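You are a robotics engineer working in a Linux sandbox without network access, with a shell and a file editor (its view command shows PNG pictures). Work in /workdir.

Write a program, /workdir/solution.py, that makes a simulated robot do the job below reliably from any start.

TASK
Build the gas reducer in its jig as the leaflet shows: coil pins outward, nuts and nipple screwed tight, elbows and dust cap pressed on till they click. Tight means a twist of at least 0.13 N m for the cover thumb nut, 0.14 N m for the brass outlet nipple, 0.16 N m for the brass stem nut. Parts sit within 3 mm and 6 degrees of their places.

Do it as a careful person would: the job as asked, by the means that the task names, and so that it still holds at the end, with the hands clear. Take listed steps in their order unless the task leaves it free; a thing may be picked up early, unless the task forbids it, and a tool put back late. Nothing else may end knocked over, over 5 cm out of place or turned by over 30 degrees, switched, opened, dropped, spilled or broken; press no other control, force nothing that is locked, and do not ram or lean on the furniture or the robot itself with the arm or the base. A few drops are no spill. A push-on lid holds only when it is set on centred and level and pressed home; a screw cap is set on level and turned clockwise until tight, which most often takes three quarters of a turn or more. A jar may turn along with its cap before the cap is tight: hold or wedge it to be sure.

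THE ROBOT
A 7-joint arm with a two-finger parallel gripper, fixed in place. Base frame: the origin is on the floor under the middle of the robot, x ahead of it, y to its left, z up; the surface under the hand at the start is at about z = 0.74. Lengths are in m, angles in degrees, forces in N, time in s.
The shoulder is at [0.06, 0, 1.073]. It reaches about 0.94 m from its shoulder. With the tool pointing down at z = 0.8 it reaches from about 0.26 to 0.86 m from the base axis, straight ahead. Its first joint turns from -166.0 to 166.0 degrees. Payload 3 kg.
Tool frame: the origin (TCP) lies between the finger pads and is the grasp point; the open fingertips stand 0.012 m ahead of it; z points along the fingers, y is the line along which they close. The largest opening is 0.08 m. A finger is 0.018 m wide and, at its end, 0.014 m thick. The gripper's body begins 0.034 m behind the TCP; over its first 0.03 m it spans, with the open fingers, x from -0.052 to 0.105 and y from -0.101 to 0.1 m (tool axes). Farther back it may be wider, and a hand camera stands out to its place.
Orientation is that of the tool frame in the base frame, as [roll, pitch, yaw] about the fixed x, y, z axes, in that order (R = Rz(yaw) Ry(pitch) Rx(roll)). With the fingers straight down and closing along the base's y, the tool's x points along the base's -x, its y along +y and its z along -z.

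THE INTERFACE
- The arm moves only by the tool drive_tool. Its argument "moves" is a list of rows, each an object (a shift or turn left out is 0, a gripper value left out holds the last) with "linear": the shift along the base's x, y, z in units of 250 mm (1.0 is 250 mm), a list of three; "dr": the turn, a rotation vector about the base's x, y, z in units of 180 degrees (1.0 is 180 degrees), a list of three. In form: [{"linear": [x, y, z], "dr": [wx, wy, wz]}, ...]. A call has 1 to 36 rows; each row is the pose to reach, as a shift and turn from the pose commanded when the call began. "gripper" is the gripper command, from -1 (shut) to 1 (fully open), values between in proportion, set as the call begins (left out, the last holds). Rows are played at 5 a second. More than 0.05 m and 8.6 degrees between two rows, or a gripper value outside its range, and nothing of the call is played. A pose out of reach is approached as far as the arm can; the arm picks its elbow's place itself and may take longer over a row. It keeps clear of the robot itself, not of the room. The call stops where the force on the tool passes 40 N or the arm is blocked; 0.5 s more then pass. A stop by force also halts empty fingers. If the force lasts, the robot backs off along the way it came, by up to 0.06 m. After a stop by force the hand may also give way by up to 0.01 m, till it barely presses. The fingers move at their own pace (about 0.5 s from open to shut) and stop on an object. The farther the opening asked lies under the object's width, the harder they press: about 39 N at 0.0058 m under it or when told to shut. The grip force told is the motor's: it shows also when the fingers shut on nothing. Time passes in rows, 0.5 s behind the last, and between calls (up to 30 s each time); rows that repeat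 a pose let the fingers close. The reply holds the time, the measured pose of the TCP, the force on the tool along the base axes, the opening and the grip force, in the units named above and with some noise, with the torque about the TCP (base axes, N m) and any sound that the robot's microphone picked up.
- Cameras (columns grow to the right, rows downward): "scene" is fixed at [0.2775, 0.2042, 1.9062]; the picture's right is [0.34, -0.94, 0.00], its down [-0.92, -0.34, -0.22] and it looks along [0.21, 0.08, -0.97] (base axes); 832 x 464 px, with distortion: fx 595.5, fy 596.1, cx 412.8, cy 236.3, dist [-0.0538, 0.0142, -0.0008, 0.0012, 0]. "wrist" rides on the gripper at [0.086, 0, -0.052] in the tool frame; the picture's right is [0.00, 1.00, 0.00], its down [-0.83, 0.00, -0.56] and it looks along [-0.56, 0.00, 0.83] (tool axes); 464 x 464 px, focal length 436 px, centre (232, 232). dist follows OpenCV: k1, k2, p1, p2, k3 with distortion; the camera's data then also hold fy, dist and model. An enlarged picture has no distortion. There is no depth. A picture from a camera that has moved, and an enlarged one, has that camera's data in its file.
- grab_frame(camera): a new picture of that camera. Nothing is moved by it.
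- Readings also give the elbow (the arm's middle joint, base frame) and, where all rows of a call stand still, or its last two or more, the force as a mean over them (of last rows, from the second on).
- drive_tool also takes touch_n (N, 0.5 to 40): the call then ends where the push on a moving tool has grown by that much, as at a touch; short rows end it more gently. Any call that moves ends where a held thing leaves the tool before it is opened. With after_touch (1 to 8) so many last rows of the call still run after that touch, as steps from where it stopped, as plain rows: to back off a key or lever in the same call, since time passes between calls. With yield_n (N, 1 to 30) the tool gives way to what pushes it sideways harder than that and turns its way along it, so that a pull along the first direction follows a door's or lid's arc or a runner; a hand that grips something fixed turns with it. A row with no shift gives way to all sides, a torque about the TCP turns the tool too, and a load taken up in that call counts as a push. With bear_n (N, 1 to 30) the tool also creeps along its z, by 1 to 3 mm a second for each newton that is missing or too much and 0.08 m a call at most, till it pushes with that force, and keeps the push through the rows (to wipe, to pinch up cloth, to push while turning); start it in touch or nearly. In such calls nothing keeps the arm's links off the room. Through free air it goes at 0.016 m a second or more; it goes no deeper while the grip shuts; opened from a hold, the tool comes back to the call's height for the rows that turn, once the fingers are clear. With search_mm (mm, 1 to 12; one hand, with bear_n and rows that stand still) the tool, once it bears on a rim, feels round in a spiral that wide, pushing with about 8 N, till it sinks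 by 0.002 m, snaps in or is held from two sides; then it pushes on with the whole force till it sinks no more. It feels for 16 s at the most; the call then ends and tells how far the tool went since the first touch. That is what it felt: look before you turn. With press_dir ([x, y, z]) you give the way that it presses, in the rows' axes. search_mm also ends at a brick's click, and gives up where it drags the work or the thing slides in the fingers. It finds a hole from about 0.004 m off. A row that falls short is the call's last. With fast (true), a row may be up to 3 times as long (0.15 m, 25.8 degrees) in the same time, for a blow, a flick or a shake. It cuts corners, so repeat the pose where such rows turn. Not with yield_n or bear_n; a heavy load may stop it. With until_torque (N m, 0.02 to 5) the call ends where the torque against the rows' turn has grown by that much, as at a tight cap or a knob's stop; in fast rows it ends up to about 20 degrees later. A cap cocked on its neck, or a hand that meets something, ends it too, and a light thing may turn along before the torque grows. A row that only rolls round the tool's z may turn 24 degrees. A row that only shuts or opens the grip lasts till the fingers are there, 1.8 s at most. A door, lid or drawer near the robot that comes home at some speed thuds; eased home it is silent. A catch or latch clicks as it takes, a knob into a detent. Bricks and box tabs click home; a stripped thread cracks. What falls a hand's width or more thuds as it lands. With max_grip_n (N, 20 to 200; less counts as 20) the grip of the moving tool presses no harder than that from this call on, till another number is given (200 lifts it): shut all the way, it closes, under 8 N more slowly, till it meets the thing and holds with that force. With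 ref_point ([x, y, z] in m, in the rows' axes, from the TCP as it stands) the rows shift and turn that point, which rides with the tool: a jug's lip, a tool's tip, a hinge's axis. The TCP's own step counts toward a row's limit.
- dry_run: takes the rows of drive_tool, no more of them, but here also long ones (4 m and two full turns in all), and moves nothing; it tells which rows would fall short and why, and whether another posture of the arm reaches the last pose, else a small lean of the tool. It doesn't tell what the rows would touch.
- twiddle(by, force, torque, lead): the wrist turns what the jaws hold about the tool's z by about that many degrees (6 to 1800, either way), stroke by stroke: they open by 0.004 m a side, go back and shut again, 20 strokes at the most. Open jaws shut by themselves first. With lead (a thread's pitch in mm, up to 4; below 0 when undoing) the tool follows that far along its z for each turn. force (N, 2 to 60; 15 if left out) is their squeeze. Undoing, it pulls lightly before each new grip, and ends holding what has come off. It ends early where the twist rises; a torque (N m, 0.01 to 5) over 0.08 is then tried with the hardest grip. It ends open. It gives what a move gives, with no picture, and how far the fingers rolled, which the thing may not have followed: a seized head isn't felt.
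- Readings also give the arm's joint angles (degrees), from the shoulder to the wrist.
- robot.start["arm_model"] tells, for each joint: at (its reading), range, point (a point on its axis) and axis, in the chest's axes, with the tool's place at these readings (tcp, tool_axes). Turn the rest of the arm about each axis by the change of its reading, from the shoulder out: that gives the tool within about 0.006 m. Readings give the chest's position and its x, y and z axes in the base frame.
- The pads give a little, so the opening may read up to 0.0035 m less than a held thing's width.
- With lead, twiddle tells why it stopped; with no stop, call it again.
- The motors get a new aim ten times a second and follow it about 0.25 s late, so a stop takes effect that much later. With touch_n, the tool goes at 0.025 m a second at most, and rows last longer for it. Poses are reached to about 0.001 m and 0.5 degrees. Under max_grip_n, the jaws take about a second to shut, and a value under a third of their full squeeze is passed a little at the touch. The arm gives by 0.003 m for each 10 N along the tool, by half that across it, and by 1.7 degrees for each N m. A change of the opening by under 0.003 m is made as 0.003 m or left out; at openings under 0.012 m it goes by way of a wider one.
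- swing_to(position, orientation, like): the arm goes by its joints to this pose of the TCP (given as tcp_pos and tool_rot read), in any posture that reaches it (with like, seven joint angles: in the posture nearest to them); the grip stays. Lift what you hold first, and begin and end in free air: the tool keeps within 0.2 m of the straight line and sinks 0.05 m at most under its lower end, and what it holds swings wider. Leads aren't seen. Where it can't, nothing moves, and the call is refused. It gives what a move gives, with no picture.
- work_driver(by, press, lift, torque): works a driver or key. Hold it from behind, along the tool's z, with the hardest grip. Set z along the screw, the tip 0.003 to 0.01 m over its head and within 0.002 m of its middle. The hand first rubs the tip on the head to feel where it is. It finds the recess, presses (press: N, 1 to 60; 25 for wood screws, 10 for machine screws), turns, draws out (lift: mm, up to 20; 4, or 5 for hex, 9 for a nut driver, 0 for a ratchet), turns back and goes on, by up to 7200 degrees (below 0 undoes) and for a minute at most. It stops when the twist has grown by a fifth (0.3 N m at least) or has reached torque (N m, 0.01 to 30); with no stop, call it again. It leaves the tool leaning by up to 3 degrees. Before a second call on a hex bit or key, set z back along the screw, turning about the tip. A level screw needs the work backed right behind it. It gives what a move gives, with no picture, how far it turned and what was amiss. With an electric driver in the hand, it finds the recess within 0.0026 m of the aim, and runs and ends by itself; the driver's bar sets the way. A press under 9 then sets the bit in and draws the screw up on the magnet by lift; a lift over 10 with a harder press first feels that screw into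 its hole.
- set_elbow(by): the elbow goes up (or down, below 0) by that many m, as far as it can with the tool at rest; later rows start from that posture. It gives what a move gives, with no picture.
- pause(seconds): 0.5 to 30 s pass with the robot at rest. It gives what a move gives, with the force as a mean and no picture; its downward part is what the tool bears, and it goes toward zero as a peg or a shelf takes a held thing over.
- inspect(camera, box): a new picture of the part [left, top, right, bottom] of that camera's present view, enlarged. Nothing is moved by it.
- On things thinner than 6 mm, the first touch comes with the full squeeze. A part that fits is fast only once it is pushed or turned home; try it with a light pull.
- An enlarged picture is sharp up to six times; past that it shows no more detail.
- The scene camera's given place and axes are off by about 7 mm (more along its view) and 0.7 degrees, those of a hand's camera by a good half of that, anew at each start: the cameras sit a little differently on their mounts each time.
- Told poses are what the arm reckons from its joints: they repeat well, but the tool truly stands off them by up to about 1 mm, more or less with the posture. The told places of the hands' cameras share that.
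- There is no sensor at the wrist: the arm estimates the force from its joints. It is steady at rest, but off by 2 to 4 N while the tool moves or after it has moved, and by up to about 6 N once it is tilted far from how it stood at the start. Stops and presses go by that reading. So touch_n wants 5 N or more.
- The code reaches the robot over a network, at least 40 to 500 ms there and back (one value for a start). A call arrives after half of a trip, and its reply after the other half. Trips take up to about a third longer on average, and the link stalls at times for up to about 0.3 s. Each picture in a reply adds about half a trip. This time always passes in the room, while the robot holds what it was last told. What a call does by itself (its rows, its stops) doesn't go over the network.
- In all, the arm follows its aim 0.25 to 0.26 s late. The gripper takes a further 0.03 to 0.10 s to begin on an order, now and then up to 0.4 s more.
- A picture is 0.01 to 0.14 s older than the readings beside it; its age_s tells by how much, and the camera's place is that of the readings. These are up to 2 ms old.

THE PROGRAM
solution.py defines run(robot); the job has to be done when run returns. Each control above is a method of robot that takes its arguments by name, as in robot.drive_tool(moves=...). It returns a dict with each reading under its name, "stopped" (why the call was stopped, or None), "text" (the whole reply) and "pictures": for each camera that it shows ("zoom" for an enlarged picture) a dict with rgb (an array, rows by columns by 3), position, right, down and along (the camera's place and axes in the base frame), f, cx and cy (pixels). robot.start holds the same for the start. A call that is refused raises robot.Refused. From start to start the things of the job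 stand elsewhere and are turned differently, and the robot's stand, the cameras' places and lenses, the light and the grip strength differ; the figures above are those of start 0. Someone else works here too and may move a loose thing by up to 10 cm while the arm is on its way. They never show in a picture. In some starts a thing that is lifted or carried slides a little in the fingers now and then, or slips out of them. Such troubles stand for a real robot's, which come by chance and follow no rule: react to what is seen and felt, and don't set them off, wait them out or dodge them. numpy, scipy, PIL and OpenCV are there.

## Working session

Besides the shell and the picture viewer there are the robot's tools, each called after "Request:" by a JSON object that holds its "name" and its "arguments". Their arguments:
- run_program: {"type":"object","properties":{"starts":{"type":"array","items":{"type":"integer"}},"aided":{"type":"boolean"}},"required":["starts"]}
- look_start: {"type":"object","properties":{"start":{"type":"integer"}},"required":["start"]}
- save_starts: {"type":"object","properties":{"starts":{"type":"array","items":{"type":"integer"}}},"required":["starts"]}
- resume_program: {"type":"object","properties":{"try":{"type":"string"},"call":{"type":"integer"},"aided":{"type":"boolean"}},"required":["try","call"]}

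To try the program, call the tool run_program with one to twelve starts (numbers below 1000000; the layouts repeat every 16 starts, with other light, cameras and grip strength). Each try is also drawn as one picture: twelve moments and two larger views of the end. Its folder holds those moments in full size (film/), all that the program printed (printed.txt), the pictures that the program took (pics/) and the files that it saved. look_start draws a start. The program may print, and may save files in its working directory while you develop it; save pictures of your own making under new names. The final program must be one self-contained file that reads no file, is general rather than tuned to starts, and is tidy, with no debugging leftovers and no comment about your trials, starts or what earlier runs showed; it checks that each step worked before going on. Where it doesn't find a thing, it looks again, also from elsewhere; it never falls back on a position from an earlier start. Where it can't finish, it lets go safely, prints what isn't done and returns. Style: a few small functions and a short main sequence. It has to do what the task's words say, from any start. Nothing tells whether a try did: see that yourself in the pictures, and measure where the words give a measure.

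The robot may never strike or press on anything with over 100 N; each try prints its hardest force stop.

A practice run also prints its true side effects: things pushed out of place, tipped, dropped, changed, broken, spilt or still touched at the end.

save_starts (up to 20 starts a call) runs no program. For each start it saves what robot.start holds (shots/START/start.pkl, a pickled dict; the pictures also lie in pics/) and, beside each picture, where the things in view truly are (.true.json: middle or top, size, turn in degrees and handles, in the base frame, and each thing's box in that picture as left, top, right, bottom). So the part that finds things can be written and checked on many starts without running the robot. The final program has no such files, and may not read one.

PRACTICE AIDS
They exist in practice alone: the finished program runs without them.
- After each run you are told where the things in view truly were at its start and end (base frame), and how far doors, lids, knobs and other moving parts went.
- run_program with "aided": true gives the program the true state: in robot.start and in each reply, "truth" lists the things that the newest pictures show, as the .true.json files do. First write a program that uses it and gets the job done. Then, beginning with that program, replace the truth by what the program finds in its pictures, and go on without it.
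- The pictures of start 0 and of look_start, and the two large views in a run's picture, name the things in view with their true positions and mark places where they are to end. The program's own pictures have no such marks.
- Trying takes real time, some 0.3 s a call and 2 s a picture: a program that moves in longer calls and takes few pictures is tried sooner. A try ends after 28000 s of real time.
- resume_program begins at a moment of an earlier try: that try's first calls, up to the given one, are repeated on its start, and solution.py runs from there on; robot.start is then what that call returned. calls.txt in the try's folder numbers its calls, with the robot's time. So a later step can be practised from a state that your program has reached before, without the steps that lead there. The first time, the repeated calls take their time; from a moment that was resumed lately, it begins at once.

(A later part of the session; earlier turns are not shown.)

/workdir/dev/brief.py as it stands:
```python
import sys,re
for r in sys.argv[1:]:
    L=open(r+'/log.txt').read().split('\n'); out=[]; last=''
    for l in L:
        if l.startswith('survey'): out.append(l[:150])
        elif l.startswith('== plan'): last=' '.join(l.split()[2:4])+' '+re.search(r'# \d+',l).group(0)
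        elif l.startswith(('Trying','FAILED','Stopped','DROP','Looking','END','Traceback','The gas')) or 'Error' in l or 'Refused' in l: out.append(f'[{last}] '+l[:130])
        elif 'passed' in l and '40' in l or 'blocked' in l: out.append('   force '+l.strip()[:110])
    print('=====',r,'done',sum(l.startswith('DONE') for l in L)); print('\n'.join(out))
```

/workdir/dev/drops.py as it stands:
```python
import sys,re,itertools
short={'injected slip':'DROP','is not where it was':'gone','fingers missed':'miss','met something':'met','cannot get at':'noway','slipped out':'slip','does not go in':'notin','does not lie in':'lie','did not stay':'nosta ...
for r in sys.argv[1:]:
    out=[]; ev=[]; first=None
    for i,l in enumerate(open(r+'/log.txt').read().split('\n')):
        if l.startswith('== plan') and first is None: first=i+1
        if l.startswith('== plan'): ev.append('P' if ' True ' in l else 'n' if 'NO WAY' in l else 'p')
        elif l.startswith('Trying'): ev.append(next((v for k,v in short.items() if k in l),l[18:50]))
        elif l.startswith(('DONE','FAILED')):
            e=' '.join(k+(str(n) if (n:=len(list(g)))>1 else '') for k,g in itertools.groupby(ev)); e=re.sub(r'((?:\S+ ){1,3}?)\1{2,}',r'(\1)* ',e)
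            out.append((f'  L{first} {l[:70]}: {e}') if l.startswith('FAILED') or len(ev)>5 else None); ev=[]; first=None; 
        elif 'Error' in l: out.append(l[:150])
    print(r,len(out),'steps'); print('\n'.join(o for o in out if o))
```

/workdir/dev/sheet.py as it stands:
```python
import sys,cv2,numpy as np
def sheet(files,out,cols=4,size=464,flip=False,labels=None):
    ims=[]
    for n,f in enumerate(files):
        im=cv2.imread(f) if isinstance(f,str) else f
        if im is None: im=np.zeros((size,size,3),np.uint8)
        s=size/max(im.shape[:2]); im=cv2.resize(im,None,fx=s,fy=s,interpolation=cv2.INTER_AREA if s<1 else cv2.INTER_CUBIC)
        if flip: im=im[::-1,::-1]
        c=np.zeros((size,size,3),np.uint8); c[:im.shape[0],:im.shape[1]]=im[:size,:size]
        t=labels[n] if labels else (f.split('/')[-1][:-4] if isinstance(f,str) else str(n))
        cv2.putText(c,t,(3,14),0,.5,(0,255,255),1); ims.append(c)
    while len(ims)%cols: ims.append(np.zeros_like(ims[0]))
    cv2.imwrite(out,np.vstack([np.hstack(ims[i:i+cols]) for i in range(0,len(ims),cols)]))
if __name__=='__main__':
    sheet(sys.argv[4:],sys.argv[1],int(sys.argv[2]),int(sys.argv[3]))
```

Request:
{"name": "run_program", "arguments": {"starts": [80,81,82,83,84,85,86,87,88,89]}}

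```text
start 80: the program ran to its end; ended at 2704 s after 797 calls; force stops 0; side effects: none; picture: runs/025_start80/film.png
truly, at the start (base frame, m): brass valve seat middle [0.69, -0.011, 0.749], turned 5.0 degrees; narrow lever spring middle [0.505, 0.212, 0.749], turned 69.0 degrees; rocker lever middle [0.606, 0.079, 0.746], turned 160.0 degrees; lugged cover gasket middle [0.221, 0.484, 0.753], turned -35.0 degrees; main diaphragm middle [0.341, 0.605, 0.748], turned -48.0 degrees; wide cover spring middle [0.541, 0.25, 0.75], turned 120.0 degrees; domed cover middle [0.163, 0.707, 0.754], turned -62.0 degrees; copper outlet washer middle [0.637, 0.266, 0.77], turned -44.0 degrees; gauze inlet strainer middle [0.654, 0.421, 0.746], turned 135.0 degrees; blue reducer coil middle [0.455, 0.168, 0.76], turned -83.0 degrees; steel coil washer middle [0.675, 0.23, 0.77], turned -44.0 degrees; cover thumb nut middle [0.39, 0.231, 0.748], turned 50.0 degrees; cover thumb nut middle [0.76, -0.052, 0.748], turned -18.0 degrees; cover thumb nut middle [0.707, 0.059, 0.748], turned 162.0 degrees; cover thumb nut middle [0.553, 0.161, 0.748], turned 99.0 degrees; water elbow middle [0.868, 0.289, 0.75], turned -54.0 degrees
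truly, at the end (base frame, m): lugged cover gasket middle [0.496, 0.424, 0.797], turned -45.0 degrees; main diaphragm middle [0.496, 0.424, 0.806], turned -45.0 degrees; domed cover middle [0.498, 0.424, 0.814], turned -59.0 degrees; copper outlet washer middle [0.427, 0.355, 0.787], turned -45.0 degrees; blue reducer coil middle [0.419, 0.5, 0.806], turned -135.0 degrees; steel coil washer middle [0.423, 0.497, 0.826], turned -45.0 degrees; cover thumb nut middle [0.495, 0.5, 0.811], turned 53.0 degrees; cover thumb nut middle [0.42, 0.424, 0.811], turned -15.0 degrees; cover thumb nut middle [0.495, 0.35, 0.811], turned 165.0 degrees; cover thumb nut middle [0.57, 0.425, 0.811], turned 77.0 degrees; water elbow middle [0.385, 0.378, 0.793], turned -44.0 degrees; water elbow middle [0.45, 0.314, 0.793], turned -44.0 degrees; brass outlet nipple middle [0.426, 0.355, 0.807], turned -105.0 degrees; inlet dust cap middle [0.562, 0.358, 0.794], turned -30.0 degrees; brass stem nut middle [0.423, 0.496, 0.835], turned 126.0 degrees; bare reducer casting middle [0.474, 0.412, 0.79], turned -45.0 degrees

start 81: the program ran to its end; ended at 2520 s after 691 calls; force stops 0; side effects: none; picture: runs/025_start81/film.png
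truly, at the start (base frame, m): brass valve seat middle [0.714, -0.132, 0.749], turned -19.0 degrees; narrow lever spring middle [0.783, -0.095, 0.749], turned -62.0 degrees; rocker lever middle [0.485, -0.01, 0.746], turned -53.0 degrees; lugged cover gasket middle [0.222, 0.358, 0.753], turned -48.0 degrees; main diaphragm middle [0.357, 0.557, 0.748], turned 143.0 degrees; wide cover spring middle [0.351, 0.165, 0.75], turned 93.0 degrees; domed cover middle [0.085, 0.521, 0.754], turned 25.0 degrees; copper outlet washer middle [0.631, 0.136, 0.77], turned -45.0 degrees; gauze inlet strainer middle [0.6, 0.367, 0.755], turned 103.0 degrees; blue reducer coil middle [0.275, 0.217, 0.76], turned 69.0 degrees; steel coil washer middle [0.668, 0.098, 0.77], turned -45.0 degrees; cover thumb nut middle [0.717, -0.039, 0.748], turned 12.0 degrees; cover thumb nut middle [0.544, -0.069, 0.748], turned 35.0 degrees; cover thumb nut middle [0.434, 0.057, 0.748], turned 62.0 degrees; cover thumb nut middle [0.466, 0.084, 0.748], turned -166.0 degrees; water elbow middle [0.566, 0.111, 0.75], turned 125.0 degrees
truly, at the end (base frame, m): lugged cover gasket middle [0.495, 0.282, 0.797], turned -45.0 degrees; main diaphragm middle [0.495, 0.282, 0.805], turned 135.0 degrees; domed cover middle [0.495, 0.283, 0.813], turned 45.0 degrees; blue reducer coil middle [0.419, 0.359, 0.806], turned -135.0 degrees; steel coil washer middle [0.423, 0.355, 0.826], turned -37.0 degrees; cover thumb nut middle [0.495, 0.208, 0.811], turned 6.0 degrees; cover thumb nut middle [0.495, 0.358, 0.811], turned -25.0 degrees; cover thumb nut middle [0.42, 0.283, 0.811], turned 24.0 degrees; cover thumb nut middle [0.57, 0.283, 0.811], turned 157.0 degrees; water elbow middle [0.384,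 0.237, 0.793], turned -45.0 degrees; water elbow middle [0.449, 0.172, 0.793], turned -45.0 degrees; brass outlet nipple middle [0.425, 0.213, 0.807], turned -41.0 degrees; inlet dust cap middle [0.561, 0.216, 0.794], turned 163.0 degrees; brass stem nut middle [0.422, 0.355, 0.835], turned 130.0 degrees; bare reducer casting middle [0.473, 0.271, 0.79], turned -45.0 degrees; gasket rest middle [0.222, 0.358, 0.746], turned -50.0 degrees

start 82: the program ran to its end; ended at 3525 s after 1182 calls; force stops 3, the hardest at 40 N; side effects: none; picture: runs/025_start82/film.png
truly, at the start (base frame, m): brass valve seat middle [0.359, 0.154, 0.749], turned -170.0 degrees; narrow lever spring middle [0.437, 0.114, 0.749], turned -119.0 degrees; rocker lever middle [0.545, 0.031, 0.746], turned -58.0 degrees; lugged cover gasket middle [0.197, 0.54, 0.753], turned -55.0 degrees; main diaphragm middle [0.314, 0.674, 0.748], turned -45.0 degrees; wide cover spring middle [0.644, 0.038, 0.75], turned -3.0 degrees; domed cover middle [0.128, 0.746, 0.754], turned -147.0 degrees; copper outlet washer middle [0.532, 0.245, 0.77], turned -36.0 degrees; gauze inlet strainer middle [0.669, 0.074, 0.755], turned 63.0 degrees; blue reducer coil middle [0.274, 0.289, 0.76], turned 82.0 degrees; steel coil washer middle [0.574, 0.214, 0.77], turned -36.0 degrees; cover thumb nut middle [0.601, 0.097, 0.748], turned -137.0 degrees; cover thumb nut middle [0.622, -0.01, 0.748], turned 82.0 degrees; cover thumb nut middle [0.729, 0.133, 0.748], turned 38.0 degrees; cover thumb nut middle [0.424, 0.188, 0.748], turned -40.0 degrees; water elbow middle [0.809, 0.209, 0.75], turned 36.0 degrees
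truly, at the end (base frame, m): rocker lever middle [0.713, -0.073, 0.78], turned -107.0 degrees; domed cover middle [0.425, 0.425, 0.813], turned -135.0 degrees; steel coil washer middle [0.352, 0.497, 0.787], turned -37.0 degrees; cover thumb nut middle [0.35, 0.424, 0.811], turned -164.0 degrees; cover thumb nut middle [0.425, 0.35, 0.811], turned 72.0 degrees; cover thumb nut middle [0.5, 0.426, 0.811], turned 12.0 degrees; cover thumb nut middle [0.424, 0.5, 0.811], turned -86.0 degrees; water elbow middle [0.38, 0.314, 0.793], turned -43.0 degrees; water elbow middle [0.314, 0.379, 0.793], turned -45.0 degrees; inlet dust cap middle [0.492, 0.359, 0.794], turned 155.0 degrees; brass stem nut middle [0.352, 0.497, 0.835], turned -15.0 degrees; bare reducer casting middle [0.403, 0.413, 0.79], turned -45.0 degrees; gasket rest middle [0.197, 0.538, 0.746], turned -59.0 degrees; leaflet middle [0.648, 0.589, 0.873], turned -46.0 degrees; drilled parts block middle [0.612, 0.221, 0.756], turned -36.0 degrees

start 83: the program ran to its end; ended at 2409 s after 634 calls; force stops 1, the hardest at 40 N; side effects: none; picture: runs/025_start83/film.png
truly, at the start (base frame, m): brass valve seat middle [0.776, 0.214, 0.749], turned 148.0 degrees; narrow lever spring middle [0.553, 0.013, 0.749], turned -18.0 degrees; rocker lever middle [0.459, 0.165, 0.746], turned 17.0 degrees; lugged cover gasket middle [0.13, 0.49, 0.753], turned -40.0 degrees; main diaphragm middle [0.241, 0.631, 0.748], turned 46.0 degrees; wide cover spring middle [0.69, 0.099, 0.75], turned 52.0 degrees; domed cover middle [0.074, 0.703, 0.754], turned 30.0 degrees; copper outlet washer middle [0.56, 0.277, 0.77], turned -45.0 degrees; gauze inlet strainer middle [0.434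, 0.077, 0.755], turned 18.0 degrees; blue reducer coil middle [0.573, 0.449, 0.76], turned 32.0 degrees; steel coil washer middle [0.597, 0.24, 0.77], turned -45.0 degrees; cover thumb nut middle [0.681, 0.037, 0.748], turned -60.0 degrees; cover thumb nut middle [0.18, 0.374, 0.748], turned 123.0 degrees; cover thumb nut middle [0.53, 0.076, 0.748], turned -81.0 degrees; cover thumb nut middle [0.345, 0.201, 0.748], turned -160.0 degrees; water elbow middle [0.501, 0.524, 0.75], turned 110.0 degrees
truly, at the end (base frame, m): main diaphragm middle [0.424, 0.424, 0.805], turned 45.0 degrees; domed cover middle [0.424, 0.424, 0.813], turned 45.0 degrees; copper outlet washer middle [0.355, 0.354, 0.787], turned -45.0 degrees; blue reducer coil middle [0.348, 0.5, 0.806], turned -136.0 degrees; steel coil washer middle [0.352, 0.496, 0.826], turned -46.0 degrees; cover thumb nut middle [0.424, 0.499, 0.811], turned -116.0 degrees; cover thumb nut middle [0.499, 0.424, 0.811], turned 96.0 degrees; cover thumb nut middle [0.424, 0.349, 0.811], turned -87.0 degrees; cover thumb nut middle [0.349, 0.423, 0.811], turned -177.0 degrees; water elbow middle [0.379, 0.313, 0.793], turned -45.0 degrees; water elbow middle [0.313, 0.378, 0.793], turned -45.0 degrees; brass outlet nipple middle [0.355, 0.354, 0.807], turned -167.0 degrees; inlet dust cap middle [0.491, 0.357, 0.794], turned -9.0 degrees; brass stem nut middle [0.352, 0.496, 0.835], turned 18.0 degrees; bare reducer casting middle [0.403, 0.412, 0.79], turned -45.0 degrees; leaflet middle [0.587, 0.656, 0.873], turned -50.0 degrees

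start 84: the program ran to its end; ended at 2601 s after 763 calls; force stops 0; side effects: rd nut0 on the floor; picture: runs/025_start84/film.png
truly, at the start (base frame, m): brass valve seat middle [0.605, 0.474, 0.747], turned -42.0 degrees; narrow lever spring middle [0.828, 0.071, 0.749], turned -78.0 degrees; rocker lever middle [0.786, -0.071, 0.746], turned 32.0 degrees; lugged cover gasket middle [0.226, 0.47, 0.753], turned -39.0 degrees; main diaphragm middle [0.389, 0.634, 0.748], turned -18.0 degrees; wide cover spring middle [0.887, 0.234, 0.75], turned -123.0 degrees; domed cover middle [0.205, 0.751, 0.754], turned 108.0 degrees; copper outlet washer middle [0.666, 0.242, 0.77], turned -45.0 degrees; gauze inlet strainer middle [0.687, 0.136, 0.755], turned 124.0 degrees; blue reducer coil middle [0.738, 0.367, 0.76], turned -46.0 degrees; steel coil washer middle [0.704, 0.204, 0.77], turned -45.0 degrees; cover thumb nut middle [0.729, -0.134, 0.748], turned 37.0 degrees; cover thumb nut middle [0.74, 0.062, 0.748], turned -133.0 degrees; cover thumb nut middle [0.537, 0.169, 0.748], turned 14.0 degrees; cover thumb nut middle [0.723, -0.046, 0.748], turned -94.0 degrees; water elbow middle [0.678, 0.008, 0.75], turned 100.0 degrees
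truly, at the end (base frame, m): lugged cover gasket middle [0.53, 0.39, 0.797], turned -45.0 degrees; main diaphragm middle [0.53, 0.391, 0.805], turned -44.0 degrees; domed cover middle [0.53, 0.39, 0.813], turned 136.0 degrees; blue reducer coil middle [0.453, 0.466, 0.806], turned -136.0 degrees; steel coil washer middle [0.456, 0.463, 0.826], turned -53.0 degrees; cover thumb nut middle [0.529, 0.465, 0.811], turned 161.0 degrees; cover thumb nut middle [0.53, 0.315, 0.811], turned 5.0 degrees; cover thumb nut middle [0.605, 0.391, 0.811], turned -126.0 degrees; water elbow middle [0.42, 0.344, 0.793], turned -44.0 degrees; water elbow middle [0.485, 0.279, 0.793], turned -44.0 degrees; brass outlet nipple middle [0.461, 0.32, 0.807], turned 138.0 degrees; inlet dust cap middle [0.597, 0.325, 0.794], turned 101.0 degrees; brass stem nut middle [0.457, 0.462, 0.835], turned 63.0 degrees; bare reducer casting middle [0.509, 0.378, 0.79], turned -44.0 degrees; gasket rest middle [0.226, 0.47, 0.746], turned -41.0 degrees; leaflet middle [0.785, 0.559, 0.873], turned -44.0 degrees

start 85: the program ran to its end; ended at 2178 s after 635 calls; force stops 0; side effects: none; picture: runs/025_start85/film.png
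truly, at the start (base frame, m): brass valve seat middle [0.797, 0.267, 0.749], turned 103.0 degrees; narrow lever spring middle [0.555, 0.499, 0.749], turned 112.0 degrees; rocker lever middle [0.441, 0.138, 0.746], turned 23.0 degrees; lugged cover gasket middle [0.187, 0.432, 0.753], turned -46.0 degrees; main diaphragm middle [0.344, 0.604, 0.748], turned -49.0 degrees; wide cover spring middle [0.722, 0.356, 0.75], turned 1.0 degrees; domed cover middle [0.16, 0.675, 0.754], turned 111.0 degrees; copper outlet washer middle [0.595, 0.242, 0.77], turned -45.0 degrees; gauze inlet strainer middle [0.711, 0.045, 0.755], turned -65.0 degrees; blue reducer coil middle [0.563, 0.039, 0.76], turned 67.0 degrees; steel coil washer middle [0.633, 0.204, 0.77], turned -45.0 degrees; cover thumb nut middle [0.617, 0.072, 0.748], turned -30.0 degrees; cover thumb nut middle [0.583, 0.134, 0.748], turned 170.0 degrees; cover thumb nut middle [0.326, 0.253, 0.748], turned 111.0 degrees; cover thumb nut middle [0.881, 0.193, 0.748], turned -165.0 degrees; water elbow middle [0.738, 0.257, 0.75], turned -38.0 degrees
truly, at the end (base frame, m): lugged cover gasket middle [0.46, 0.388, 0.797], turned -46.0 degrees; main diaphragm middle [0.46, 0.387, 0.805], turned -45.0 degrees; domed cover middle [0.46, 0.387, 0.813], turned 135.0 degrees; copper outlet washer middle [0.39, 0.319, 0.787], turned -46.0 degrees; blue reducer coil middle [0.385, 0.464, 0.806], turned -136.0 degrees; steel coil washer middle [0.389, 0.46, 0.826], turned -44.0 degrees; cover thumb nut middle [0.46, 0.313, 0.811], turned -41.0 degrees; cover thumb nut middle [0.461, 0.463, 0.811], turned 118.0 degrees; cover thumb nut middle [0.535, 0.387, 0.811], turned 95.0 degrees; cover thumb nut middle [0.385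, 0.388, 0.811], turned 176.0 degrees; water elbow middle [0.349, 0.343, 0.793], turned -45.0 degrees; water elbow middle [0.414, 0.277, 0.793], turned -46.0 degrees; brass outlet nipple middle [0.39, 0.319, 0.807], turned -108.0 degrees; inlet dust cap middle [0.526, 0.321, 0.794], turned 111.0 degrees; brass stem nut middle [0.389, 0.46, 0.835], turned -64.0 degrees; bare reducer casting middle [0.439, 0.376, 0.79], turned -45.0 degrees

start 86: the program ran to its end; ended at 2258 s after 635 calls; force stops 0; side effects: none; picture: runs/025_start86/film.png
truly, at the start (base frame, m): brass valve seat middle [0.723, 0.033, 0.749], turned 48.0 degrees; narrow lever spring middle [0.305, 0.374, 0.749], turned 159.0 degrees; rocker lever middle [0.427, 0.185, 0.746], turned -38.0 degrees; lugged cover gasket middle [0.197, 0.53, 0.753], turned -25.0 degrees; main diaphragm middle [0.382, 0.633, 0.748], turned -62.0 degrees; wide cover spring middle [0.343, 0.335, 0.75], turned 35.0 degrees; domed cover middle [0.233, 0.777, 0.754], turned 44.0 degrees; copper outlet washer middle [0.631, 0.277, 0.77], turned -45.0 degrees; gauze inlet strainer middle [0.774, 0.054, 0.755], turned -10.0 degrees; blue reducer coil middle [0.649, 0.464, 0.76], turned -152.0 degrees; steel coil washer middle [0.668, 0.24, 0.77], turned -45.0 degrees; cover thumb nut middle [0.322, 0.296, 0.748], turned 100.0 degrees; cover thumb nut middle [0.505, 0.198, 0.748], turned 3.0 degrees; cover thumb nut middle [0.541, 0.221, 0.748], turned -165.0 degrees; cover thumb nut middle [0.4, 0.261, 0.748], turned 126.0 degrees; water elbow middle [0.581, 0.141, 0.75], turned 91.0 degrees
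truly, at the end (base frame, m): lugged cover gasket middle [0.495, 0.423, 0.797], turned -46.0 degrees; main diaphragm middle [0.496, 0.423, 0.805], turned -45.0 degrees; domed cover middle [0.495, 0.423, 0.813], turned 45.0 degrees; copper outlet washer middle [0.425, 0.355, 0.787], turned -46.0 degrees; blue reducer coil middle [0.42, 0.501, 0.806], turned -135.0 degrees; steel coil washer middle [0.425, 0.497, 0.826], turned -46.0 degrees; cover thumb nut middle [0.42, 0.424, 0.811], turned 79.0 degrees; cover thumb nut middle [0.57, 0.423, 0.811], turned -36.0 degrees; cover thumb nut middle [0.495, 0.349, 0.811], turned 178.0 degrees; cover thumb nut middle [0.496, 0.499, 0.811], turned 77.0 degrees; water elbow middle [0.449, 0.313, 0.793], turned -45.0 degrees; brass outlet nipple middle [0.425, 0.355, 0.807], turned -141.0 degrees; inlet dust cap middle [0.561, 0.357, 0.794], turned -12.0 degrees; brass stem nut middle [0.424, 0.496, 0.835], turned 16.0 degrees; bare reducer casting middle [0.474, 0.412, 0.79], turned -45.0 degrees; gasket rest middle [0.197, 0.53, 0.746], turned -27.0 degrees

start 87: the program ran to its end; ended at 2222 s after 613 calls; force stops 2, the hardest at 40 N; side effects: none; picture: runs/025_start87/film.png
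truly, at the start (base frame, m): brass valve seat middle [0.442, -0.384, 0.749], turned 114.0 degrees; narrow lever spring middle [0.563, -0.344, 0.749], turned 103.0 degrees; rocker lever middle [0.727, 0.054, 0.746], turned 81.0 degrees; lugged cover gasket middle [0.474, 0.221, 0.753], turned -94.0 degrees; main diaphragm middle [0.675, 0.242, 0.748], turned -114.0 degrees; wide cover spring middle [0.451, -0.336, 0.75], turned 25.0 degrees; domed cover middle [0.583, 0.427, 0.754], turned 92.0 degrees; copper outlet washer middle [0.635, -0.188, 0.77], turned -92.0 degrees; gauze inlet strainer middle [0.362, -0.215, 0.755], turned -92.0 degrees; blue reducer coil middle [0.443, -0.267, 0.76], turned -131.0 degrees; steel coil washer middle [0.634, -0.241, 0.77], turned -92.0 degrees; cover thumb nut middle [0.505, -0.343, 0.748], turned -130.0 degrees; cover thumb nut middle [0.4, 0.005, 0.748], turned -106.0 degrees; cover thumb nut middle [0.375, -0.063, 0.748], turned -33.0 degrees; cover thumb nut middle [0.596, -0.451, 0.748], turned 35.0 degrees; water elbow middle [0.713, -0.061, 0.75], turned -21.0 degrees
truly, at the end (base frame, m): main diaphragm middle [0.599, -0.001, 0.805], turned -90.0 degrees; domed cover middle [0.599, -0.001, 0.813], turned 90.0 degrees; copper outlet washer middle [0.501, -0.001, 0.787], turned -91.0 degrees; blue reducer coil middle [0.6, 0.106, 0.806], turned 180.0 degrees; steel coil washer middle [0.6, 0.101, 0.826], turned -92.0 degrees; cover thumb nut middle [0.546, -0.054, 0.811], turned -130.0 degrees; cover thumb nut middle [0.652, -0.054, 0.811], turned -140.0 degrees; cover thumb nut middle [0.653, 0.052, 0.811], turned -79.0 degrees; cover thumb nut middle [0.546, 0.052, 0.811], turned 10.0 degrees; water elbow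 middle [0.489, -0.047, 0.793], turned -90.0 degrees; water elbow middle [0.489, 0.045, 0.793], turned -90.0 degrees; brass outlet nipple middle [0.501, -0.001, 0.807], turned -148.0 degrees; inlet dust cap middle [0.599, -0.095, 0.794], turned -8.0 degrees; brass stem nut middle [0.6, 0.101, 0.835], turned 23.0 degrees; bare reducer casting middle [0.576, 0.006, 0.79], turned -90.0 degrees; gasket rest middle [0.474, 0.221, 0.746], turned -96.0 degrees

start 88: the program ran to its end; ended at 2286 s after 665 calls; force stops 1, the hardest at 40 N; side effects: none; picture: runs/025_start88/film.png
truly, at the start (base frame, m): brass valve seat middle [0.749, 0.295, 0.749], turned -33.0 degrees; narrow lever spring middle [0.666, 0.387, 0.749], turned 121.0 degrees; rocker lever middle [0.697, -0.179, 0.746], turned 138.0 degrees; lugged cover gasket middle [0.265, 0.398, 0.753], turned -36.0 degrees; main diaphragm middle [0.408, 0.526, 0.748], turned 130.0 degrees; wide cover spring middle [0.593, 0.055, 0.75], turned 159.0 degrees; copper outlet washer middle [0.666, 0.171, 0.77], turned -45.0 degrees; gauze inlet strainer middle [0.535, 0.02, 0.755], turned -10.0 degrees; blue reducer coil middle [0.309, 0.265, 0.76], turned 80.0 degrees; steel coil washer middle [0.704, 0.134, 0.77], turned -45.0 degrees; cover thumb nut middle [0.512, 0.106, 0.748], turned 36.0 degrees; cover thumb nut middle [0.805, 0.285, 0.748], turned -174.0 degrees; cover thumb nut middle [0.79, 0.234, 0.748], turned -19.0 degrees; cover thumb nut middle [0.898, 0.049, 0.748], turned -51.0 degrees; water elbow middle [0.452, 0.136, 0.75], turned 42.0 degrees; water elbow middle [0.814, -0.042, 0.75], turned 10.0 degrees
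truly, at the end (base frame, m): lugged cover gasket middle [0.53, 0.318, 0.797], turned -45.0 degrees; main diaphragm middle [0.53, 0.318, 0.805], turned 135.0 degrees; domed cover middle [0.53, 0.318, 0.813], turned -45.0 degrees; blue reducer coil middle [0.454, 0.394, 0.806], turned -135.0 degrees; steel coil washer middle [0.458, 0.391, 0.826], turned -43.0 degrees; cover thumb nut middle [0.53, 0.393, 0.811], turned -8.0 degrees; cover thumb nut middle [0.605, 0.318, 0.811], turned -141.0 degrees; cover thumb nut middle [0.455, 0.318, 0.811], turned -55.0 degrees; cover thumb nut middle [0.53, 0.243, 0.811], turned -67.0 degrees; water elbow middle [0.42, 0.272, 0.793], turned -45.0 degrees; water elbow middle [0.485, 0.207, 0.793], turned -45.0 degrees; brass outlet nipple middle [0.461, 0.248, 0.807], turned -105.0 degrees; inlet dust cap middle [0.597, 0.251, 0.794], turned -140.0 degrees; brass stem nut middle [0.458, 0.39, 0.835], turned 142.0 degrees; bare reducer casting middle [0.509, 0.306, 0.79], turned -45.0 degrees; gasket rest middle [0.265, 0.398, 0.746], turned -38.0 degrees

start 89: the program ran to its end; ended at 2407 s after 680 calls; force stops 0; side effects: none; picture: runs/025_start89/film.png
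truly, at the start (base frame, m): brass valve seat middle [0.557, 0.447, 0.749], turned -145.0 degrees; narrow lever spring middle [0.63, 0.075, 0.749], turned -31.0 degrees; rocker lever middle [0.799, 0.151, 0.746], turned -15.0 degrees; lugged cover gasket middle [0.162, 0.5, 0.753], turned -45.0 degrees; main diaphragm middle [0.294, 0.609, 0.748], turned -57.0 degrees; wide cover spring middle [0.735, 0.022, 0.75], turned -95.0 degrees; domed cover middle [0.068, 0.639, 0.754], turned 135.0 degrees; copper outlet washer middle [0.605, 0.306, 0.77], turned -46.0 degrees; gauze inlet strainer middle [0.493, 0.195, 0.755], turned -125.0 degrees; blue reducer coil middle [0.307, 0.25, 0.76], turned 113.0 degrees; steel coil washer middle [0.642, 0.268, 0.77], turned -46.0 degrees; cover thumb nut middle [0.611, -0.062, 0.748], turned -66.0 degrees; cover thumb nut middle [0.48, 0.243, 0.748], turned -21.0 degrees; cover thumb nut middle [0.504, -0.005, 0.748], turned -124.0 degrees; cover thumb nut middle [0.546, 0.072, 0.748], turned -161.0 degrees; water elbow middle [0.503, 0.304, 0.751], turned 17.0 degrees
truly, at the end (base frame, m): lugged cover gasket middle [0.425, 0.423, 0.797], turned -45.0 degrees; main diaphragm middle [0.425, 0.423, 0.805], turned -45.0 degrees; domed cover middle [0.424, 0.423, 0.813], turned 135.0 degrees; blue reducer coil middle [0.35, 0.499, 0.806], turned -136.0 degrees; steel coil washer middle [0.353, 0.495, 0.826], turned -40.0 degrees; cover thumb nut middle [0.425, 0.498, 0.811], turned -116.0 degrees; cover thumb nut middle [0.35, 0.423, 0.811], turned -47.0 degrees; cover thumb nut middle [0.5, 0.422, 0.811], turned -163.0 degrees; cover thumb nut middle [0.424, 0.348, 0.811], turned 170.0 degrees; water elbow middle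 [0.378, 0.313, 0.793], turned -45.0 degrees; water elbow middle [0.314, 0.378, 0.793], turned -45.0 degrees; brass outlet nipple middle [0.355, 0.354, 0.807], turned 15.0 degrees; inlet dust cap middle [0.491, 0.356, 0.794], turned -3.0 degrees; brass stem nut middle [0.353, 0.496, 0.835], turned -142.0 degrees; bare reducer casting middle [0.403, 0.411, 0.79], turned -45.0 degrees; gasket rest middle [0.162, 0.5, 0.746], turned -47.0 degrees
```

```bash
cd /workdir; python3 dev/brief.py runs/025* | cut -c1-170 | grep -v 'injected'; python3 dev/drops.py runs/025* | cut -c1-200
```

```text
===== runs/025_start80 done 20
survey 180.6 missing [] extra [] weak [('lever', 0.33)]
[lever True # 103] DROP lever at [596. 119. 847.] in jig [ 289. -143.  108.]
[cover True # 186] Trying again, since the cover does not sit as it should.
[strainer True # 360] Trying again, since the part slipped out of the fingers.
[nipple False # 462] Trying again, since the part slipped out of the fingers.
[coil True # 681] DROP coil at [461. 169. 902.] in jig [ 157. -204.  163.]
[stem nut # 775] END real 6880 cpu 682 robot 2704.1 MB 369
===== runs/025_start81 done 20
survey 190.2 missing [] extra [] weak [('narrow spring', 0.3)]
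[lever True # 118] DROP lever at [515.  63. 849.] in jig [ 170. -138.  109.]
[coil True # 558] DROP coil at [270. 218. 844.] in jig [-112. -205.  105.]
[coil False # 576] Trying again, since the fingers met something on the way to the coil.
[coil False # 595] Trying again, since the fingers met something on the way to the coil.
[stem nut # 670] END real 6653 cpu 561 robot 2520.2 MB 332
===== runs/025_start82 done 17
survey 201.0 missing [] extra [] weak []
   force #119 drive {'touch_n': 8} t 276.4 [552.1  20.3 752.4] F [0.4, 1.3, 2.3] gap 17.7 0.1 j [  21   30  -15  135   
   force #120 drive {'gripper': -1.0} t 277.3 [551.4  20.1 752.5] F [-0.6, 0.0, 1.1] gap 15.0 0.1 j [  21   30  -15  13
[lever True # 115] DROP lever at [554.  42. 848.] in jig [ 361. -179.  107.]
[lever False # 261] FAILED lever the lever cannot be fitted
[gasket True # 275] Trying again, since the part slipped out of the fingers.
[gasket True # 291] Trying again, since the fingers missed the gasket.
[gasket True # 305] Trying again, since the fingers missed the gasket.
[gasket True # 305] Trying again, since the fingers missed the gasket.
[gasket True # 333] Trying again, since the fingers missed the gasket.
[gasket True # 347] Trying again, since the fingers missed the gasket.
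[gasket True # 361] Trying again, since the fingers missed the gasket.
[gasket True # 375] Trying again, since the fingers missed the gasket.
[gasket True # 390] Trying again, since the part slipped out of the fingers.
   force #467 drive {'gripper': -0.48} t 1197.3 [424.1 423.6 813.4] F [-0.1, 0.6, 1.8] gap 21.1 0.0 j [ 27  29  21 124 
[wide spring # 474] Trying again, since the wide spring is not where it was.
[elbow False # 735] Trying again, since the part slipped out of the fingers.
[coil True # 842] DROP coil at [269. 289. 896.] in jig [ -17. -205.  157.]
[coil True # 842] FAILED coil no coil is to be found
[steel washer # 995] Trying again, since the steel washer does not sit as it should.
[steel washer # 995] FAILED steel washer no steel washer is to be found
[stem nut # 1160] END real 8097 cpu 921 robot 3525.0 MB 422
===== runs/025_start83 done 20
survey 209.2 missing ['gasket'] extra [] weak [('lever', 0.29), ('wide spring', 0.3), ('narrow spring', 0.34)]
[lever True # 116] DROP lever at [472. 188. 850.] in jig [ 202. -133.  110.]
   force #333 drive {'touch_n': 8} t 1412.8 [354.7 355.4 800.2] F [-0.9, 1.0, -0.8] gap 23.8 33.8 j [ 67  19 -14 143  1
[coil True # 535] DROP coil at [561. 458. 903.] in jig [ 72. 122. 163.]
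[stem nut # 613] END real 6288 cpu 429 robot 2409.1 MB 324
===== runs/025_start84 done 19
survey 207.7 missing [] extra [] weak []
[lever False # 132] DROP lever at [793. -14. 873.] in jig [472. -96. 135.]
[thumb nut # 246] Trying again, since the part slipped out of the fingers.
[thumb nut # 363] FAILED thumb nut no thumb nut is to be found
[coil True # 638] Trying again, since the arm was stopped: out of reach.
[stem nut # 687] Trying again, since the part slipped out of the fingers.
[stem nut # 702] Trying again, since the part slipped out of the fingers.
[stem nut # 742] END real 6128 cpu 451 robot 2601.1 MB 358
===== runs/025_start85 done 20
survey 194.8 missing [] extra [] weak [('narrow spring', 0.29)]
[lever True # 118] DROP lever at [459. 161. 848.] in jig [ 160. -162.  108.]
[coil True # 544] DROP coil at [558.  41. 870.] in jig [ 315. -175.  129.]
[stem nut # 611] END real 5988 cpu 366 robot 2178.2 MB 341
===== runs/025_start86 done 20
survey 181.5 missing [] extra [] weak [('wide spring', 0.33), ('narrow spring', 0.31)]
[narrow spring # 70] Trying again, since the narrow spring is not where it was.
[lever True # 112] DROP lever at [464. 236. 848.] in jig [ 113. -155.  109.]
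[coil True # 564] DROP coil at [653. 460. 853.] in jig [ 83. 139. 115.]
[stem nut # 613] END real 6089 cpu 415 robot 2257.7 MB 319
===== runs/025_start87 done 20
survey 208.3 missing [] extra [] weak []
[lever True # 122] DROP lever at [451. 534. 874.] in jig [-535. -149.  134.]
   force #336 drive {'touch_n': 8} t 1331.1 [501.5  -0.2 800.1] F [3.8, 4.3, 0.8] gap 24.1 22.1 j [ 22  18 -18 147  19 
   force #528 drive {'gripper': -1.0} t 1889.6 [ 447.9 -271.1  781.8] F [1.7, 5.6, 0.2] gap 49.0 3.6 j [-19  23 -13 140
[coil True # 522] DROP coil at [ 448. -271.  902.] in jig [ 270. -152.  162.]
[stem nut # 590] END real 5953 cpu 390 robot 2221.9 MB 326
===== runs/025_start88 done 20
survey 194.8 missing [] extra [] weak [('narrow spring', 0.28)]
[lever True # 115] DROP lever at [ 692. -100.  847.] in jig [ 411. -180.  108.]
   force #213 drive {'gripper': -0.48} t 453.6 [530.5 317.5 813. ] F [-0.3, -0.4, -1.3] gap 16.9 0.7 j [ 31  28   3 123
[coil True # 561] DROP coil at [303. 264. 868.] in jig [-121. -199.  128.]
[stem nut # 642] END real 6197 cpu 395 robot 2286.1 MB 339
===== runs/025_start89 done 20
survey 195.0 missing ['gasket'] extra [] weak []
[lever True # 115] DROP lever at [810. 148. 814.] in jig [468.  76.  75.]
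[thumb nut # 226] Trying again, since the thumb nut is not where it was.
[nipple False # 396] Trying again, since the part slipped out of the fingers.
[coil True # 568] DROP coil at [303. 247. 870.] in jig [  39. -210.  131.]
[coil False # 602] Trying again, since the coil does not lie in the fingers as it should.
[stem nut # 659] END real 6430 cpu 463 robot 2406.6 MB 328
runs/025_start80 20 steps
  L265 DONE nipple 1958.7: p2 slip p2 P
runs/025_start81 20 steps
  L330 DONE coil 2307.8: P DROP n met p P p met p P
runs/025_start82 20 steps
  L45 FAILED lever the lever cannot be fitted: P DROP n p2 n p n3 p n3 p
  L186 DONE gasket 1173.2: P slip P miss P miss2 (P miss )* P slip P
  L541 FAILED coil no coil is to be found: P DROP
  L571 FAILED steel washer no steel washer is to be found: P e the steel washer does not sit 
runs/025_start83 20 steps

runs/025_start84 20 steps
  LNone FAILED thumb nut no thumb nut is to be found: 
  L358 DONE stem nut 2596.8: P slip P slip p2 P
runs/025_start85 20 steps

runs/025_start86 20 steps
  L51 DONE lever 482.3: P DROP n3 p2 P
runs/025_start87 20 steps

runs/025_start88 20 steps
  L45 DONE lever 395.4: P DROP p4 P
runs/025_start89 20 steps
  L329 DONE coil 2173.2: P DROP n p lie P
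```

```bash
cd /workdir; n=$(grep -n 'plan cover' runs/025_start80/log.txt | head -1 | cut -d: -f1); sed -n "$n,$((n+42))p" runs/025_start80/log.txt | cut -c1-230
```

```text
== plan cover True t 418.8 # 186 at [163. 707. 754.] tilt 0 tool [72.  0.  0.] -> [494. 427. 799.] [90. -0.  0.] w 32 e 0.1 cpu 0.3
   m55 look d [-0.2  0.3 -0. ] match 0.55
    #190 drive {'touch_n': 8} t 428.9 [162.9 707.4 769.1] F [-0.2, 0.1, 2.7] gap 38.6 0.1 j [76 53  8 83 -9 44 14] 
    #191 drive {'gripper': -1.0} t 430.1 [163.  707.4 769.2] F [-0.1, 0.2, 2.2] gap 31.7 40.2 j [76 53  8 83 -9 44 14] 
   m56 hand d [0.1 0.4 2. ] [0.2 0.1 0.6] drift [-0.2 -0.3 -0.3] matches [0.21 0.28 0.4  0.21]
    #195 drive {'touch_n': 8} t 441.5 [494.6 426.9 841.4] F [-0.6, 0.1, 0.5] gap 31.4 40.3 j [ 38  29   7 114  -5  36 -43] stopped in row 8: TOUCH
    #196 drive {'bear_n': 8, 'search_mm': 3, 'press_dir': [0, 0, -1]} t 451.8 [497.1 424.9 830.1] F [-0.2, -1.5, -0.2] gap 31.0 40.0 j [ 38  31   6 114  -6  36 -40] the tool went since the first touch: [0.0024, -0.0023, -0.0108] |
  lowered True off [ 2.7 -1.8 -0. ] z 59.0
   m57 d [ 0.14 -0.02 -0.  ] [ 0.   -0.   -0.03] match 0.44
   m58 check d [ 0.7 -2.6  0.4] [-0.  -0.3 -1.6] drift [-0.  -0.1 -0.1] matches [0.38 0.35 0.32 0.4 ]
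   m59 check d [ 0.1 -0.3  4.6] [ 0.4 -1.   0.3] drift [0.2 0.1 0.1] matches [0.45 0.29 0.37 0.36]
   m60 check d [-4.4 -2.3  3.9] [ 0.3 -1.  -0.3] drift [-0.2 -0.1 -0.1] matches [0.4  0.17 0.28 0.26]
Trying again, since the cover does not sit as it should.
 rec m61 [531. 524.] 11 None 5.1
 rec m62 [531. 525.] 11 None 5.6
 rec m63 [532. 519.] 11 None 5.2
   m64 changes []
   m65 changes [(202, 182), (0, 26), (0, 338)]
   m66 tumbled [494. 402. 800.] -> [496. 426. 811.] tilt 3 match 0.25 cpu 32.8
   m67 tumbled [597. 271. 744.] -> [570. 351. 805.] tilt 5 match 0.11 cpu 13.7
   m68 tumbled [672. 474. 744.] -> [620. 517. 787.] tilt 56 match 0.41 cpu 16.3
   m69 tumbled [536. 525. 740.] -> [496. 425. 813.] tilt 0 match 0.40 cpu 25.3
   m70 tumbled [620. 517. 775.] -> [639. 510. 793.] tilt 67 match 0.61 cpu 27.5
   m71 second look [631. 501. 818.] tilt 68 match 0.26
   m72 tumbled [496. 425. 801.] -> [496. 425. 813.] tilt 0 match 0.31 cpu 30.1
   m73 second look [496. 425. 813.] tilt 0 match 0.31
 rec m74 [531. 525.] 11 None 5.7
   m75 d [ 0.06  0.02 -0.  ] [ 0.   -0.    0.04] match 0.43
   m76 d [ 0.03  0.04 -0.  ] [ 0.   -0.   -0.01] match 0.43
   m77 check d [-4.2 -2.7  4.8] [-0.  -1.3 -0.4] drift [-0.3  0.1 -0.2] matches [0.43 0.21 0.28 0.27]
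   m78 check d [ 1.2 -2.2  0.6] [-0.1 -0.5 -1. ] drift [ 0. -0.  0.] matches [0.42 0.34 0.33 0.39]
DONE cover 704.0
== plan thumb nut True t 704.0 # 245 at [389. 232. 748.] tilt 0 tool [87. -0. -0.] -> [493. 501. 807.] [90. -0.  0.] w 20 e 0.0 cpu 0.3
   m79 look d [ 0.1 -0.8 -0. ] match 0.61
    #249 drive {'touch_n': 8} t 716.0 [389.4 231.5 762. ] F [-0.2, 1.0, 2.0] gap 27.1 0.1 j [ 33  20   1 153  -2   7 -50] 
    #250 drive {'gripper': -1.0} t 717.2 [389.3 231.5 761.9] F [-0.6, 0.3, 1.6] gap 18.8 40.0 j [ 34  20   1 153  -3   6 -50] 
   m80 hand d [-0.   0.4 -0.1] [-0.4  0.1  0. ] drift [-0.   0.1 -0.1] matches [0.62 0.6  0.61 0.54]
    #254 drive {'touch_n': 8} t 724.5 [493.7 501.5 831.2] F [-1.3, -0.9, 2.2] gap 18.8 39.9 j [ 43  38   6 101  -6  42 -38] stopped in row 4: TOUCH
  lowered True off [ 0.1 -0.3  2.2] z 69.3
    #255 twidd {'by': 1800, 'force': 15, 'torque': 0.2, 'lead': 1.0} t 784.8 [494.  500.5 830.8] F [-0.9, -0.5, 0.2] gap 31.0 0.0 j [ 66  40 -19 100  17  43 119] fingers rolled: 1070.0 | strokes: 7
    #256 twidd {'by': 1800, 'force': 15, 'torque': 0.2, 'lead': 1.0} t 851.2 [494.1 501.2 829. ] F [-1.1, 0.6, -0.6] gap 28.7 0.0 j [ 66  40 -18 100  19  43 118] fingers rolled: 1080.0 | strokes: 7
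    #257 twidd {'by': 1800, 'force': 15, 'torque': 0.2, 'lead': 1.0} t 871.0 [494.4 501.7 828.7] F [-1.1, -0.2, 1.4] gap 29.0 0.1 j [ 39  39  11 100 -10  42 -16] fingers rolled: 12.0 | strokes: 2 | stopped: the twist at the wrist 
  tighten from yaw 71.4 jig -44.6 z 89.1
```

```bash
cd /workdir; R=runs/025_start80; python3 dev/sheet.py /tmp/s.png 4 464 $R/m055.jpg $R/m056.jpg $R/m058.jpg $R/m059.jpg $R/m060.jpg $R/m078.jpg $R/m080.jpg $R/m082.jpg; ls $R/film; grep -h -A9 'plan cover True' runs/02[1345]*/log.txt | grep 'hand d\|lowered\|check' | cut -c1-140 | head -70
```

```text
00_0s.png
01_76s.png
02_129s.png
03_213s.png
04_298s.png
05_471s.png
06_723s.png
07_1233s.png
08_1488s.png
09_1896s.png
10_2217s.png
11_2704s.png
   m48 hand d [0.4 0.8 0.6] [-0.1  0.2  0.1] drift [-0.7 -0.2 -0.8] matches [0.31 0.5  0.51 0.31]
  lowered True off [ 0.1 -0.   0.1] z 59.2
   m50 check d [-0.3 -0.3 -0.2] [ 0. -0.  0.] drift [-0.4  0.3 -0.2] matches [0.5  0.6  0.59 0.52]
   m51 hand d [-0.   0.1  0. ] [-0.1  0.3  0. ] drift [-0.1  0.1 -0.1] matches [0.25 0.35 0.35 0.31]
  lowered True off [0.5 0.1 0.4] z 59.4
   m53 check d [-0.2 -0.1 -0.1] [-0.2 -0.1 -0. ] drift [-0.   0.1 -0. ] matches [0.43 0.51 0.49 0.42]
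   m48 hand d [ 0.2 -0.1  0.1] [-0.1  0.1  0.1] drift [-0.2  0.  -0.4] matches [0.3  0.48 0.48 0.33]
  lowered True off [ 0.4 -0.1  0.3] z 59.2
   m50 check d [-0.6 -0.4 -0.3] [-0.  -0.1 -0.2] drift [0.2 0.3 0.1] matches [0.43 0.52 0.51 0.46]
   m64 hand d [ 1.  -1.5  0.2] [-0.2 -0.1 -0.2] drift [-0.3  0.6 -0.5] matches [0.28 0.34 0.47 0.31]
  lowered True off [ 0.1 -0.1  0.3] z 59.3
   m66 check d [-0.8  0.6 -0.3] [ 0.  -0.1  0.2] drift [-0.1  0.  -0.1] matches [0.43 0.49 0.5  0.46]
   m62 hand d [-0.4  0.2  0.7] [-0.1 -2.8 -0.2] drift [-0.6  0.1 -0.8] matches [0.2  0.27 0.33 0.4 ]
  lowered True off [0.6 0.8 1.1] z 60.1
   m64 check d [-0.6 -0.5 -0.3] [-0.1  0.  -0.1] drift [ 0.  -0.1 -0. ] matches [0.51 0.57 0.57 0.53]
   m48 hand d [ 0.6  0.8 -0.8] [-0.1 -0.1 -0.1] drift [-0.1 -0.2 -0.2] matches [0.29 0.32 0.5  0.3 ]
  lowered True off [0.5 0.1 1. ] z 60.0
   m50 check d [-0.3 -0.5 -0.2] [ 0.1 -0.1  0.3] drift [ 0.   0.1 -0.1] matches [0.45 0.52 0.53 0.4 ]
   m49 hand d [-0.2  0.7 -0.2] [-0.2  0.2 -0.3] drift [-0.7 -0.2 -0.9] matches [0.22 0.39 0.41 0.29]
  lowered True off [0.3 0.3 0.4] z 59.4
   m51 check d [0.1 0.1 0.1] [ 0.  -0.1  0.1] drift [-0.1 -0.3  0. ] matches [0.4  0.44 0.45 0.4 ]
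   m48 hand d [ 0.1 -0.8  0. ] [-0.  -1.2  0.1] drift [-0.1  0.1 -0.1] matches [0.08 0.3  0.33 0.28]
  lowered True off [-0.3 -0.6  0.7] z 59.6
   m50 check d [0.2 0.1 0. ] [-0.  -0.   0.1] drift [ 0.   0.2 -0.1] matches [0.53 0.46 0.52 0.5 ]
   m52 hand d [-0.1 -0.1 -0.1] [-0.1  0.2  0. ] drift [-0.3  0.4 -0.4] matches [0.24 0.43 0.44 0.31]
  lowered True off [0.3 0.7 0.9] z 59.9
   m54 check d [-0.6 -0.5 -0.2] [-0.1 -0.1 -0.3] drift [-0.   0.2 -0. ] matches [0.45 0.5  0.51 0.44]
   m49 hand d [ 0.5 -0.2  0.3] [-0.1  0.2  0. ] drift [-0.1 -0.6 -0.2] matches [0.3  0.42 0.46 0.32]
  lowered True off [-0.5  0.2  0.3] z 59.3
   m51 check d [-0.4  0.7 -0.2] [-0.  -0.  -0.1] drift [-0.2  0.2 -0.1] matches [0.5  0.56 0.53 0.55]
   m48 hand d [ 0.5 -0.  -0.4] [-0.1  0.7  0.1] drift [-0.1  0.1 -0.1] matches [0.28 0.39 0.5  0.34]
  lowered True off [ 0.4 -0.2  0.7] z 59.6
   m50 check d [-0.1 -0.4 -0.1] [ 0.  -0.   0.1] drift [-0.3 -0.1 -0.2] matches [0.52 0.57 0.59 0.47]
   m48 hand d [ 0.2 -0.3  0.3] [-0.2  0.2 -0.1] drift [-0.7 -0.2 -0.7] matches [0.3  0.48 0.47 0.28]
  lowered True off [ 0.1  0.6 -0. ] z 59.0
   m50 check d [-0.4  0.  -0.2] [-0.1 -0.1 -0. ] drift [-0.2 -0.  -0.1] matches [0.46 0.54 0.53 0.44]
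   m130 hand d [-0.1  0.8  0. ] [-0.1  0.1 -0.1] drift [-0.3 -0.  -0.4] matches [0.27 0.44 0.44 0.26]
  lowered True off [0.2 0.6 0.7] z 59.7
   m132 check d [-0.7 -0.6 -0.3] [-0.1 -0.1  0. ] drift [0.2 0.2 0.1] matches [0.44 0.49 0.42 0.48]
   m81 hand d [-1.6  0.7 -0.6] [-0.1  0.1  0.3] drift [-0.3  0.1 -0.3] matches [0.25 0.38 0.48 0.28]
  lowered True off [0.1 0.3 0.9] z 59.9
   m83 check d [ 0.2 -0.4  0.1] [ 0.  -0.2  0.1] drift [-0.3  0.  -0.1] matches [0.48 0.53 0.53 0.46]
   m76 hand d [-1.1 -0.1 -1.2] [ 0.1 -1.2  0. ] drift [-0.7  0.3 -0.9] matches [0.17 0.24 0.28 0.17]
  lowered True off [0.4 0.7 2. ] z 61.0
   m78 check d [-0.4 -0.6 -0.2] [ 0.  -0.1 -0.1] drift [-0.1  0.3 -0.1] matches [0.47 0.51 0.5  0.51]
   m125 hand d [ 0.4 -1.   0.5] [ 0.   0.2 -0.1] drift [-0.3  0.3 -0.4] matches [0.37 0.43 0.44 0.3 ]
  lowered True off [ 0.1 -0.4  0.2] z 59.3
   m127 check d [-0.  -0.1 -0. ] [ 0.1 -0.   0.3] drift [-0.2 -0.  -0.1] matches [0.49 0.54 0.48 0.54]
   m133 hand d [-0.3 -0.7 -0.5] [-0.1  0.3 -0. ] drift [-0.3 -0.5 -0.3] matches [0.2  0.41 0.42 0.25]
  lowered True off [0.7 0.3 0.6] z 59.6
   m135 check d [-0.  -0.3 -0. ] [-0.1 -0.1  0. ] drift [-0.2 -0.3 -0.1] matches [0.43 0.47 0.47 0.4 ]
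   m56 hand d [0.1 0.4 2. ] [0.2 0.1 0.6] drift [-0.2 -0.3 -0.3] matches [0.21 0.28 0.4  0.21]
  lowered True off [ 2.7 -1.8 -0. ] z 59.0
   m58 check d [ 0.7 -2.6  0.4] [-0.  -0.3 -1.6] drift [-0.  -0.1 -0.1] matches [0.38 0.35 0.32 0.4 ]
   m67 hand d [-0.4 -0.  -0.4] [ 0.6  0.2 -0.1] drift [-0.   0.1 -0. ] matches [0.3  0.45 0.47 0.29]
  lowered True off [0.3 0.8 0.9] z 59.9
   m69 check d [-0.5 -0.4 -0.2] [-0.1 -0.1  0. ] drift [-0.1  0.3 -0. ] matches [0.44 0.5  0.49 0.46]
   m186 hand d [ 0.  -0.2  0.1] [-0.   0.4  0.1] drift [-0.4  0.5 -0.5] matches [0.26 0.48 0.48 0.31]
  lowered True off [ 0.7  0.4 -0. ] z 58.9
   m188 check d [-0.1 -0.8 -0. ] [-0.  -0.1  0. ] drift [-0.1  0.2 -0.1] matches [0.49 0.53 0.53 0.37]
   m55 hand d [-0.6  0.8 -0.6] [ 0.1 -0.2 -0.1] drift [-0.3  0.1 -0.4] matches [0.24 0.41 0.45 0.3 ]
  lowered True off [-0.2  0.2  1. ] z 59.9
   m57 check d [-0.5  0.1 -0.2] [ 0.  -0.1  0.1] drift [0.2 0.2 0. ] matches [0.37 0.43 0.44 0.47]
   m61 hand d [-0.1  0.5 -0. ] [-0.4  0.1  0. ] drift [-0.2 -0.  -0.2] matches [0.25 0.42 0.44 0.26]
  lowered True off [ 0.5 -0.2  0.9] z 59.8
   m63 check d [ 0.1 -0.5 -0. ] [-0.1 -0.1 -0.1] drift [-0.2  0.2 -0.1] matches [0.46 0.53 0.54 0.47]
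   m55 hand d [-0.  -0.2  0. ] [ 0.1 -0.1 -0. ] drift [-0.4 -0.4 -0.4] matches [0.24 0.43 0.42 0.26]
  lowered True off [0.7 0.1 0.7] z 59.7
   m57 check d [ 0.2 -0.2  0.1] [ 0.  -0.2 -0.1] drift [-0.1 -0.  -0.1] matches [0.4  0.41 0.41 0.4 ]
   m88 hand d [ 0.1 -0.   0.2] [-0.2 -0.1 -0. ] drift [-0.8  0.5 -1.1] matches [0.15 0.32 0.33 0.27]
```

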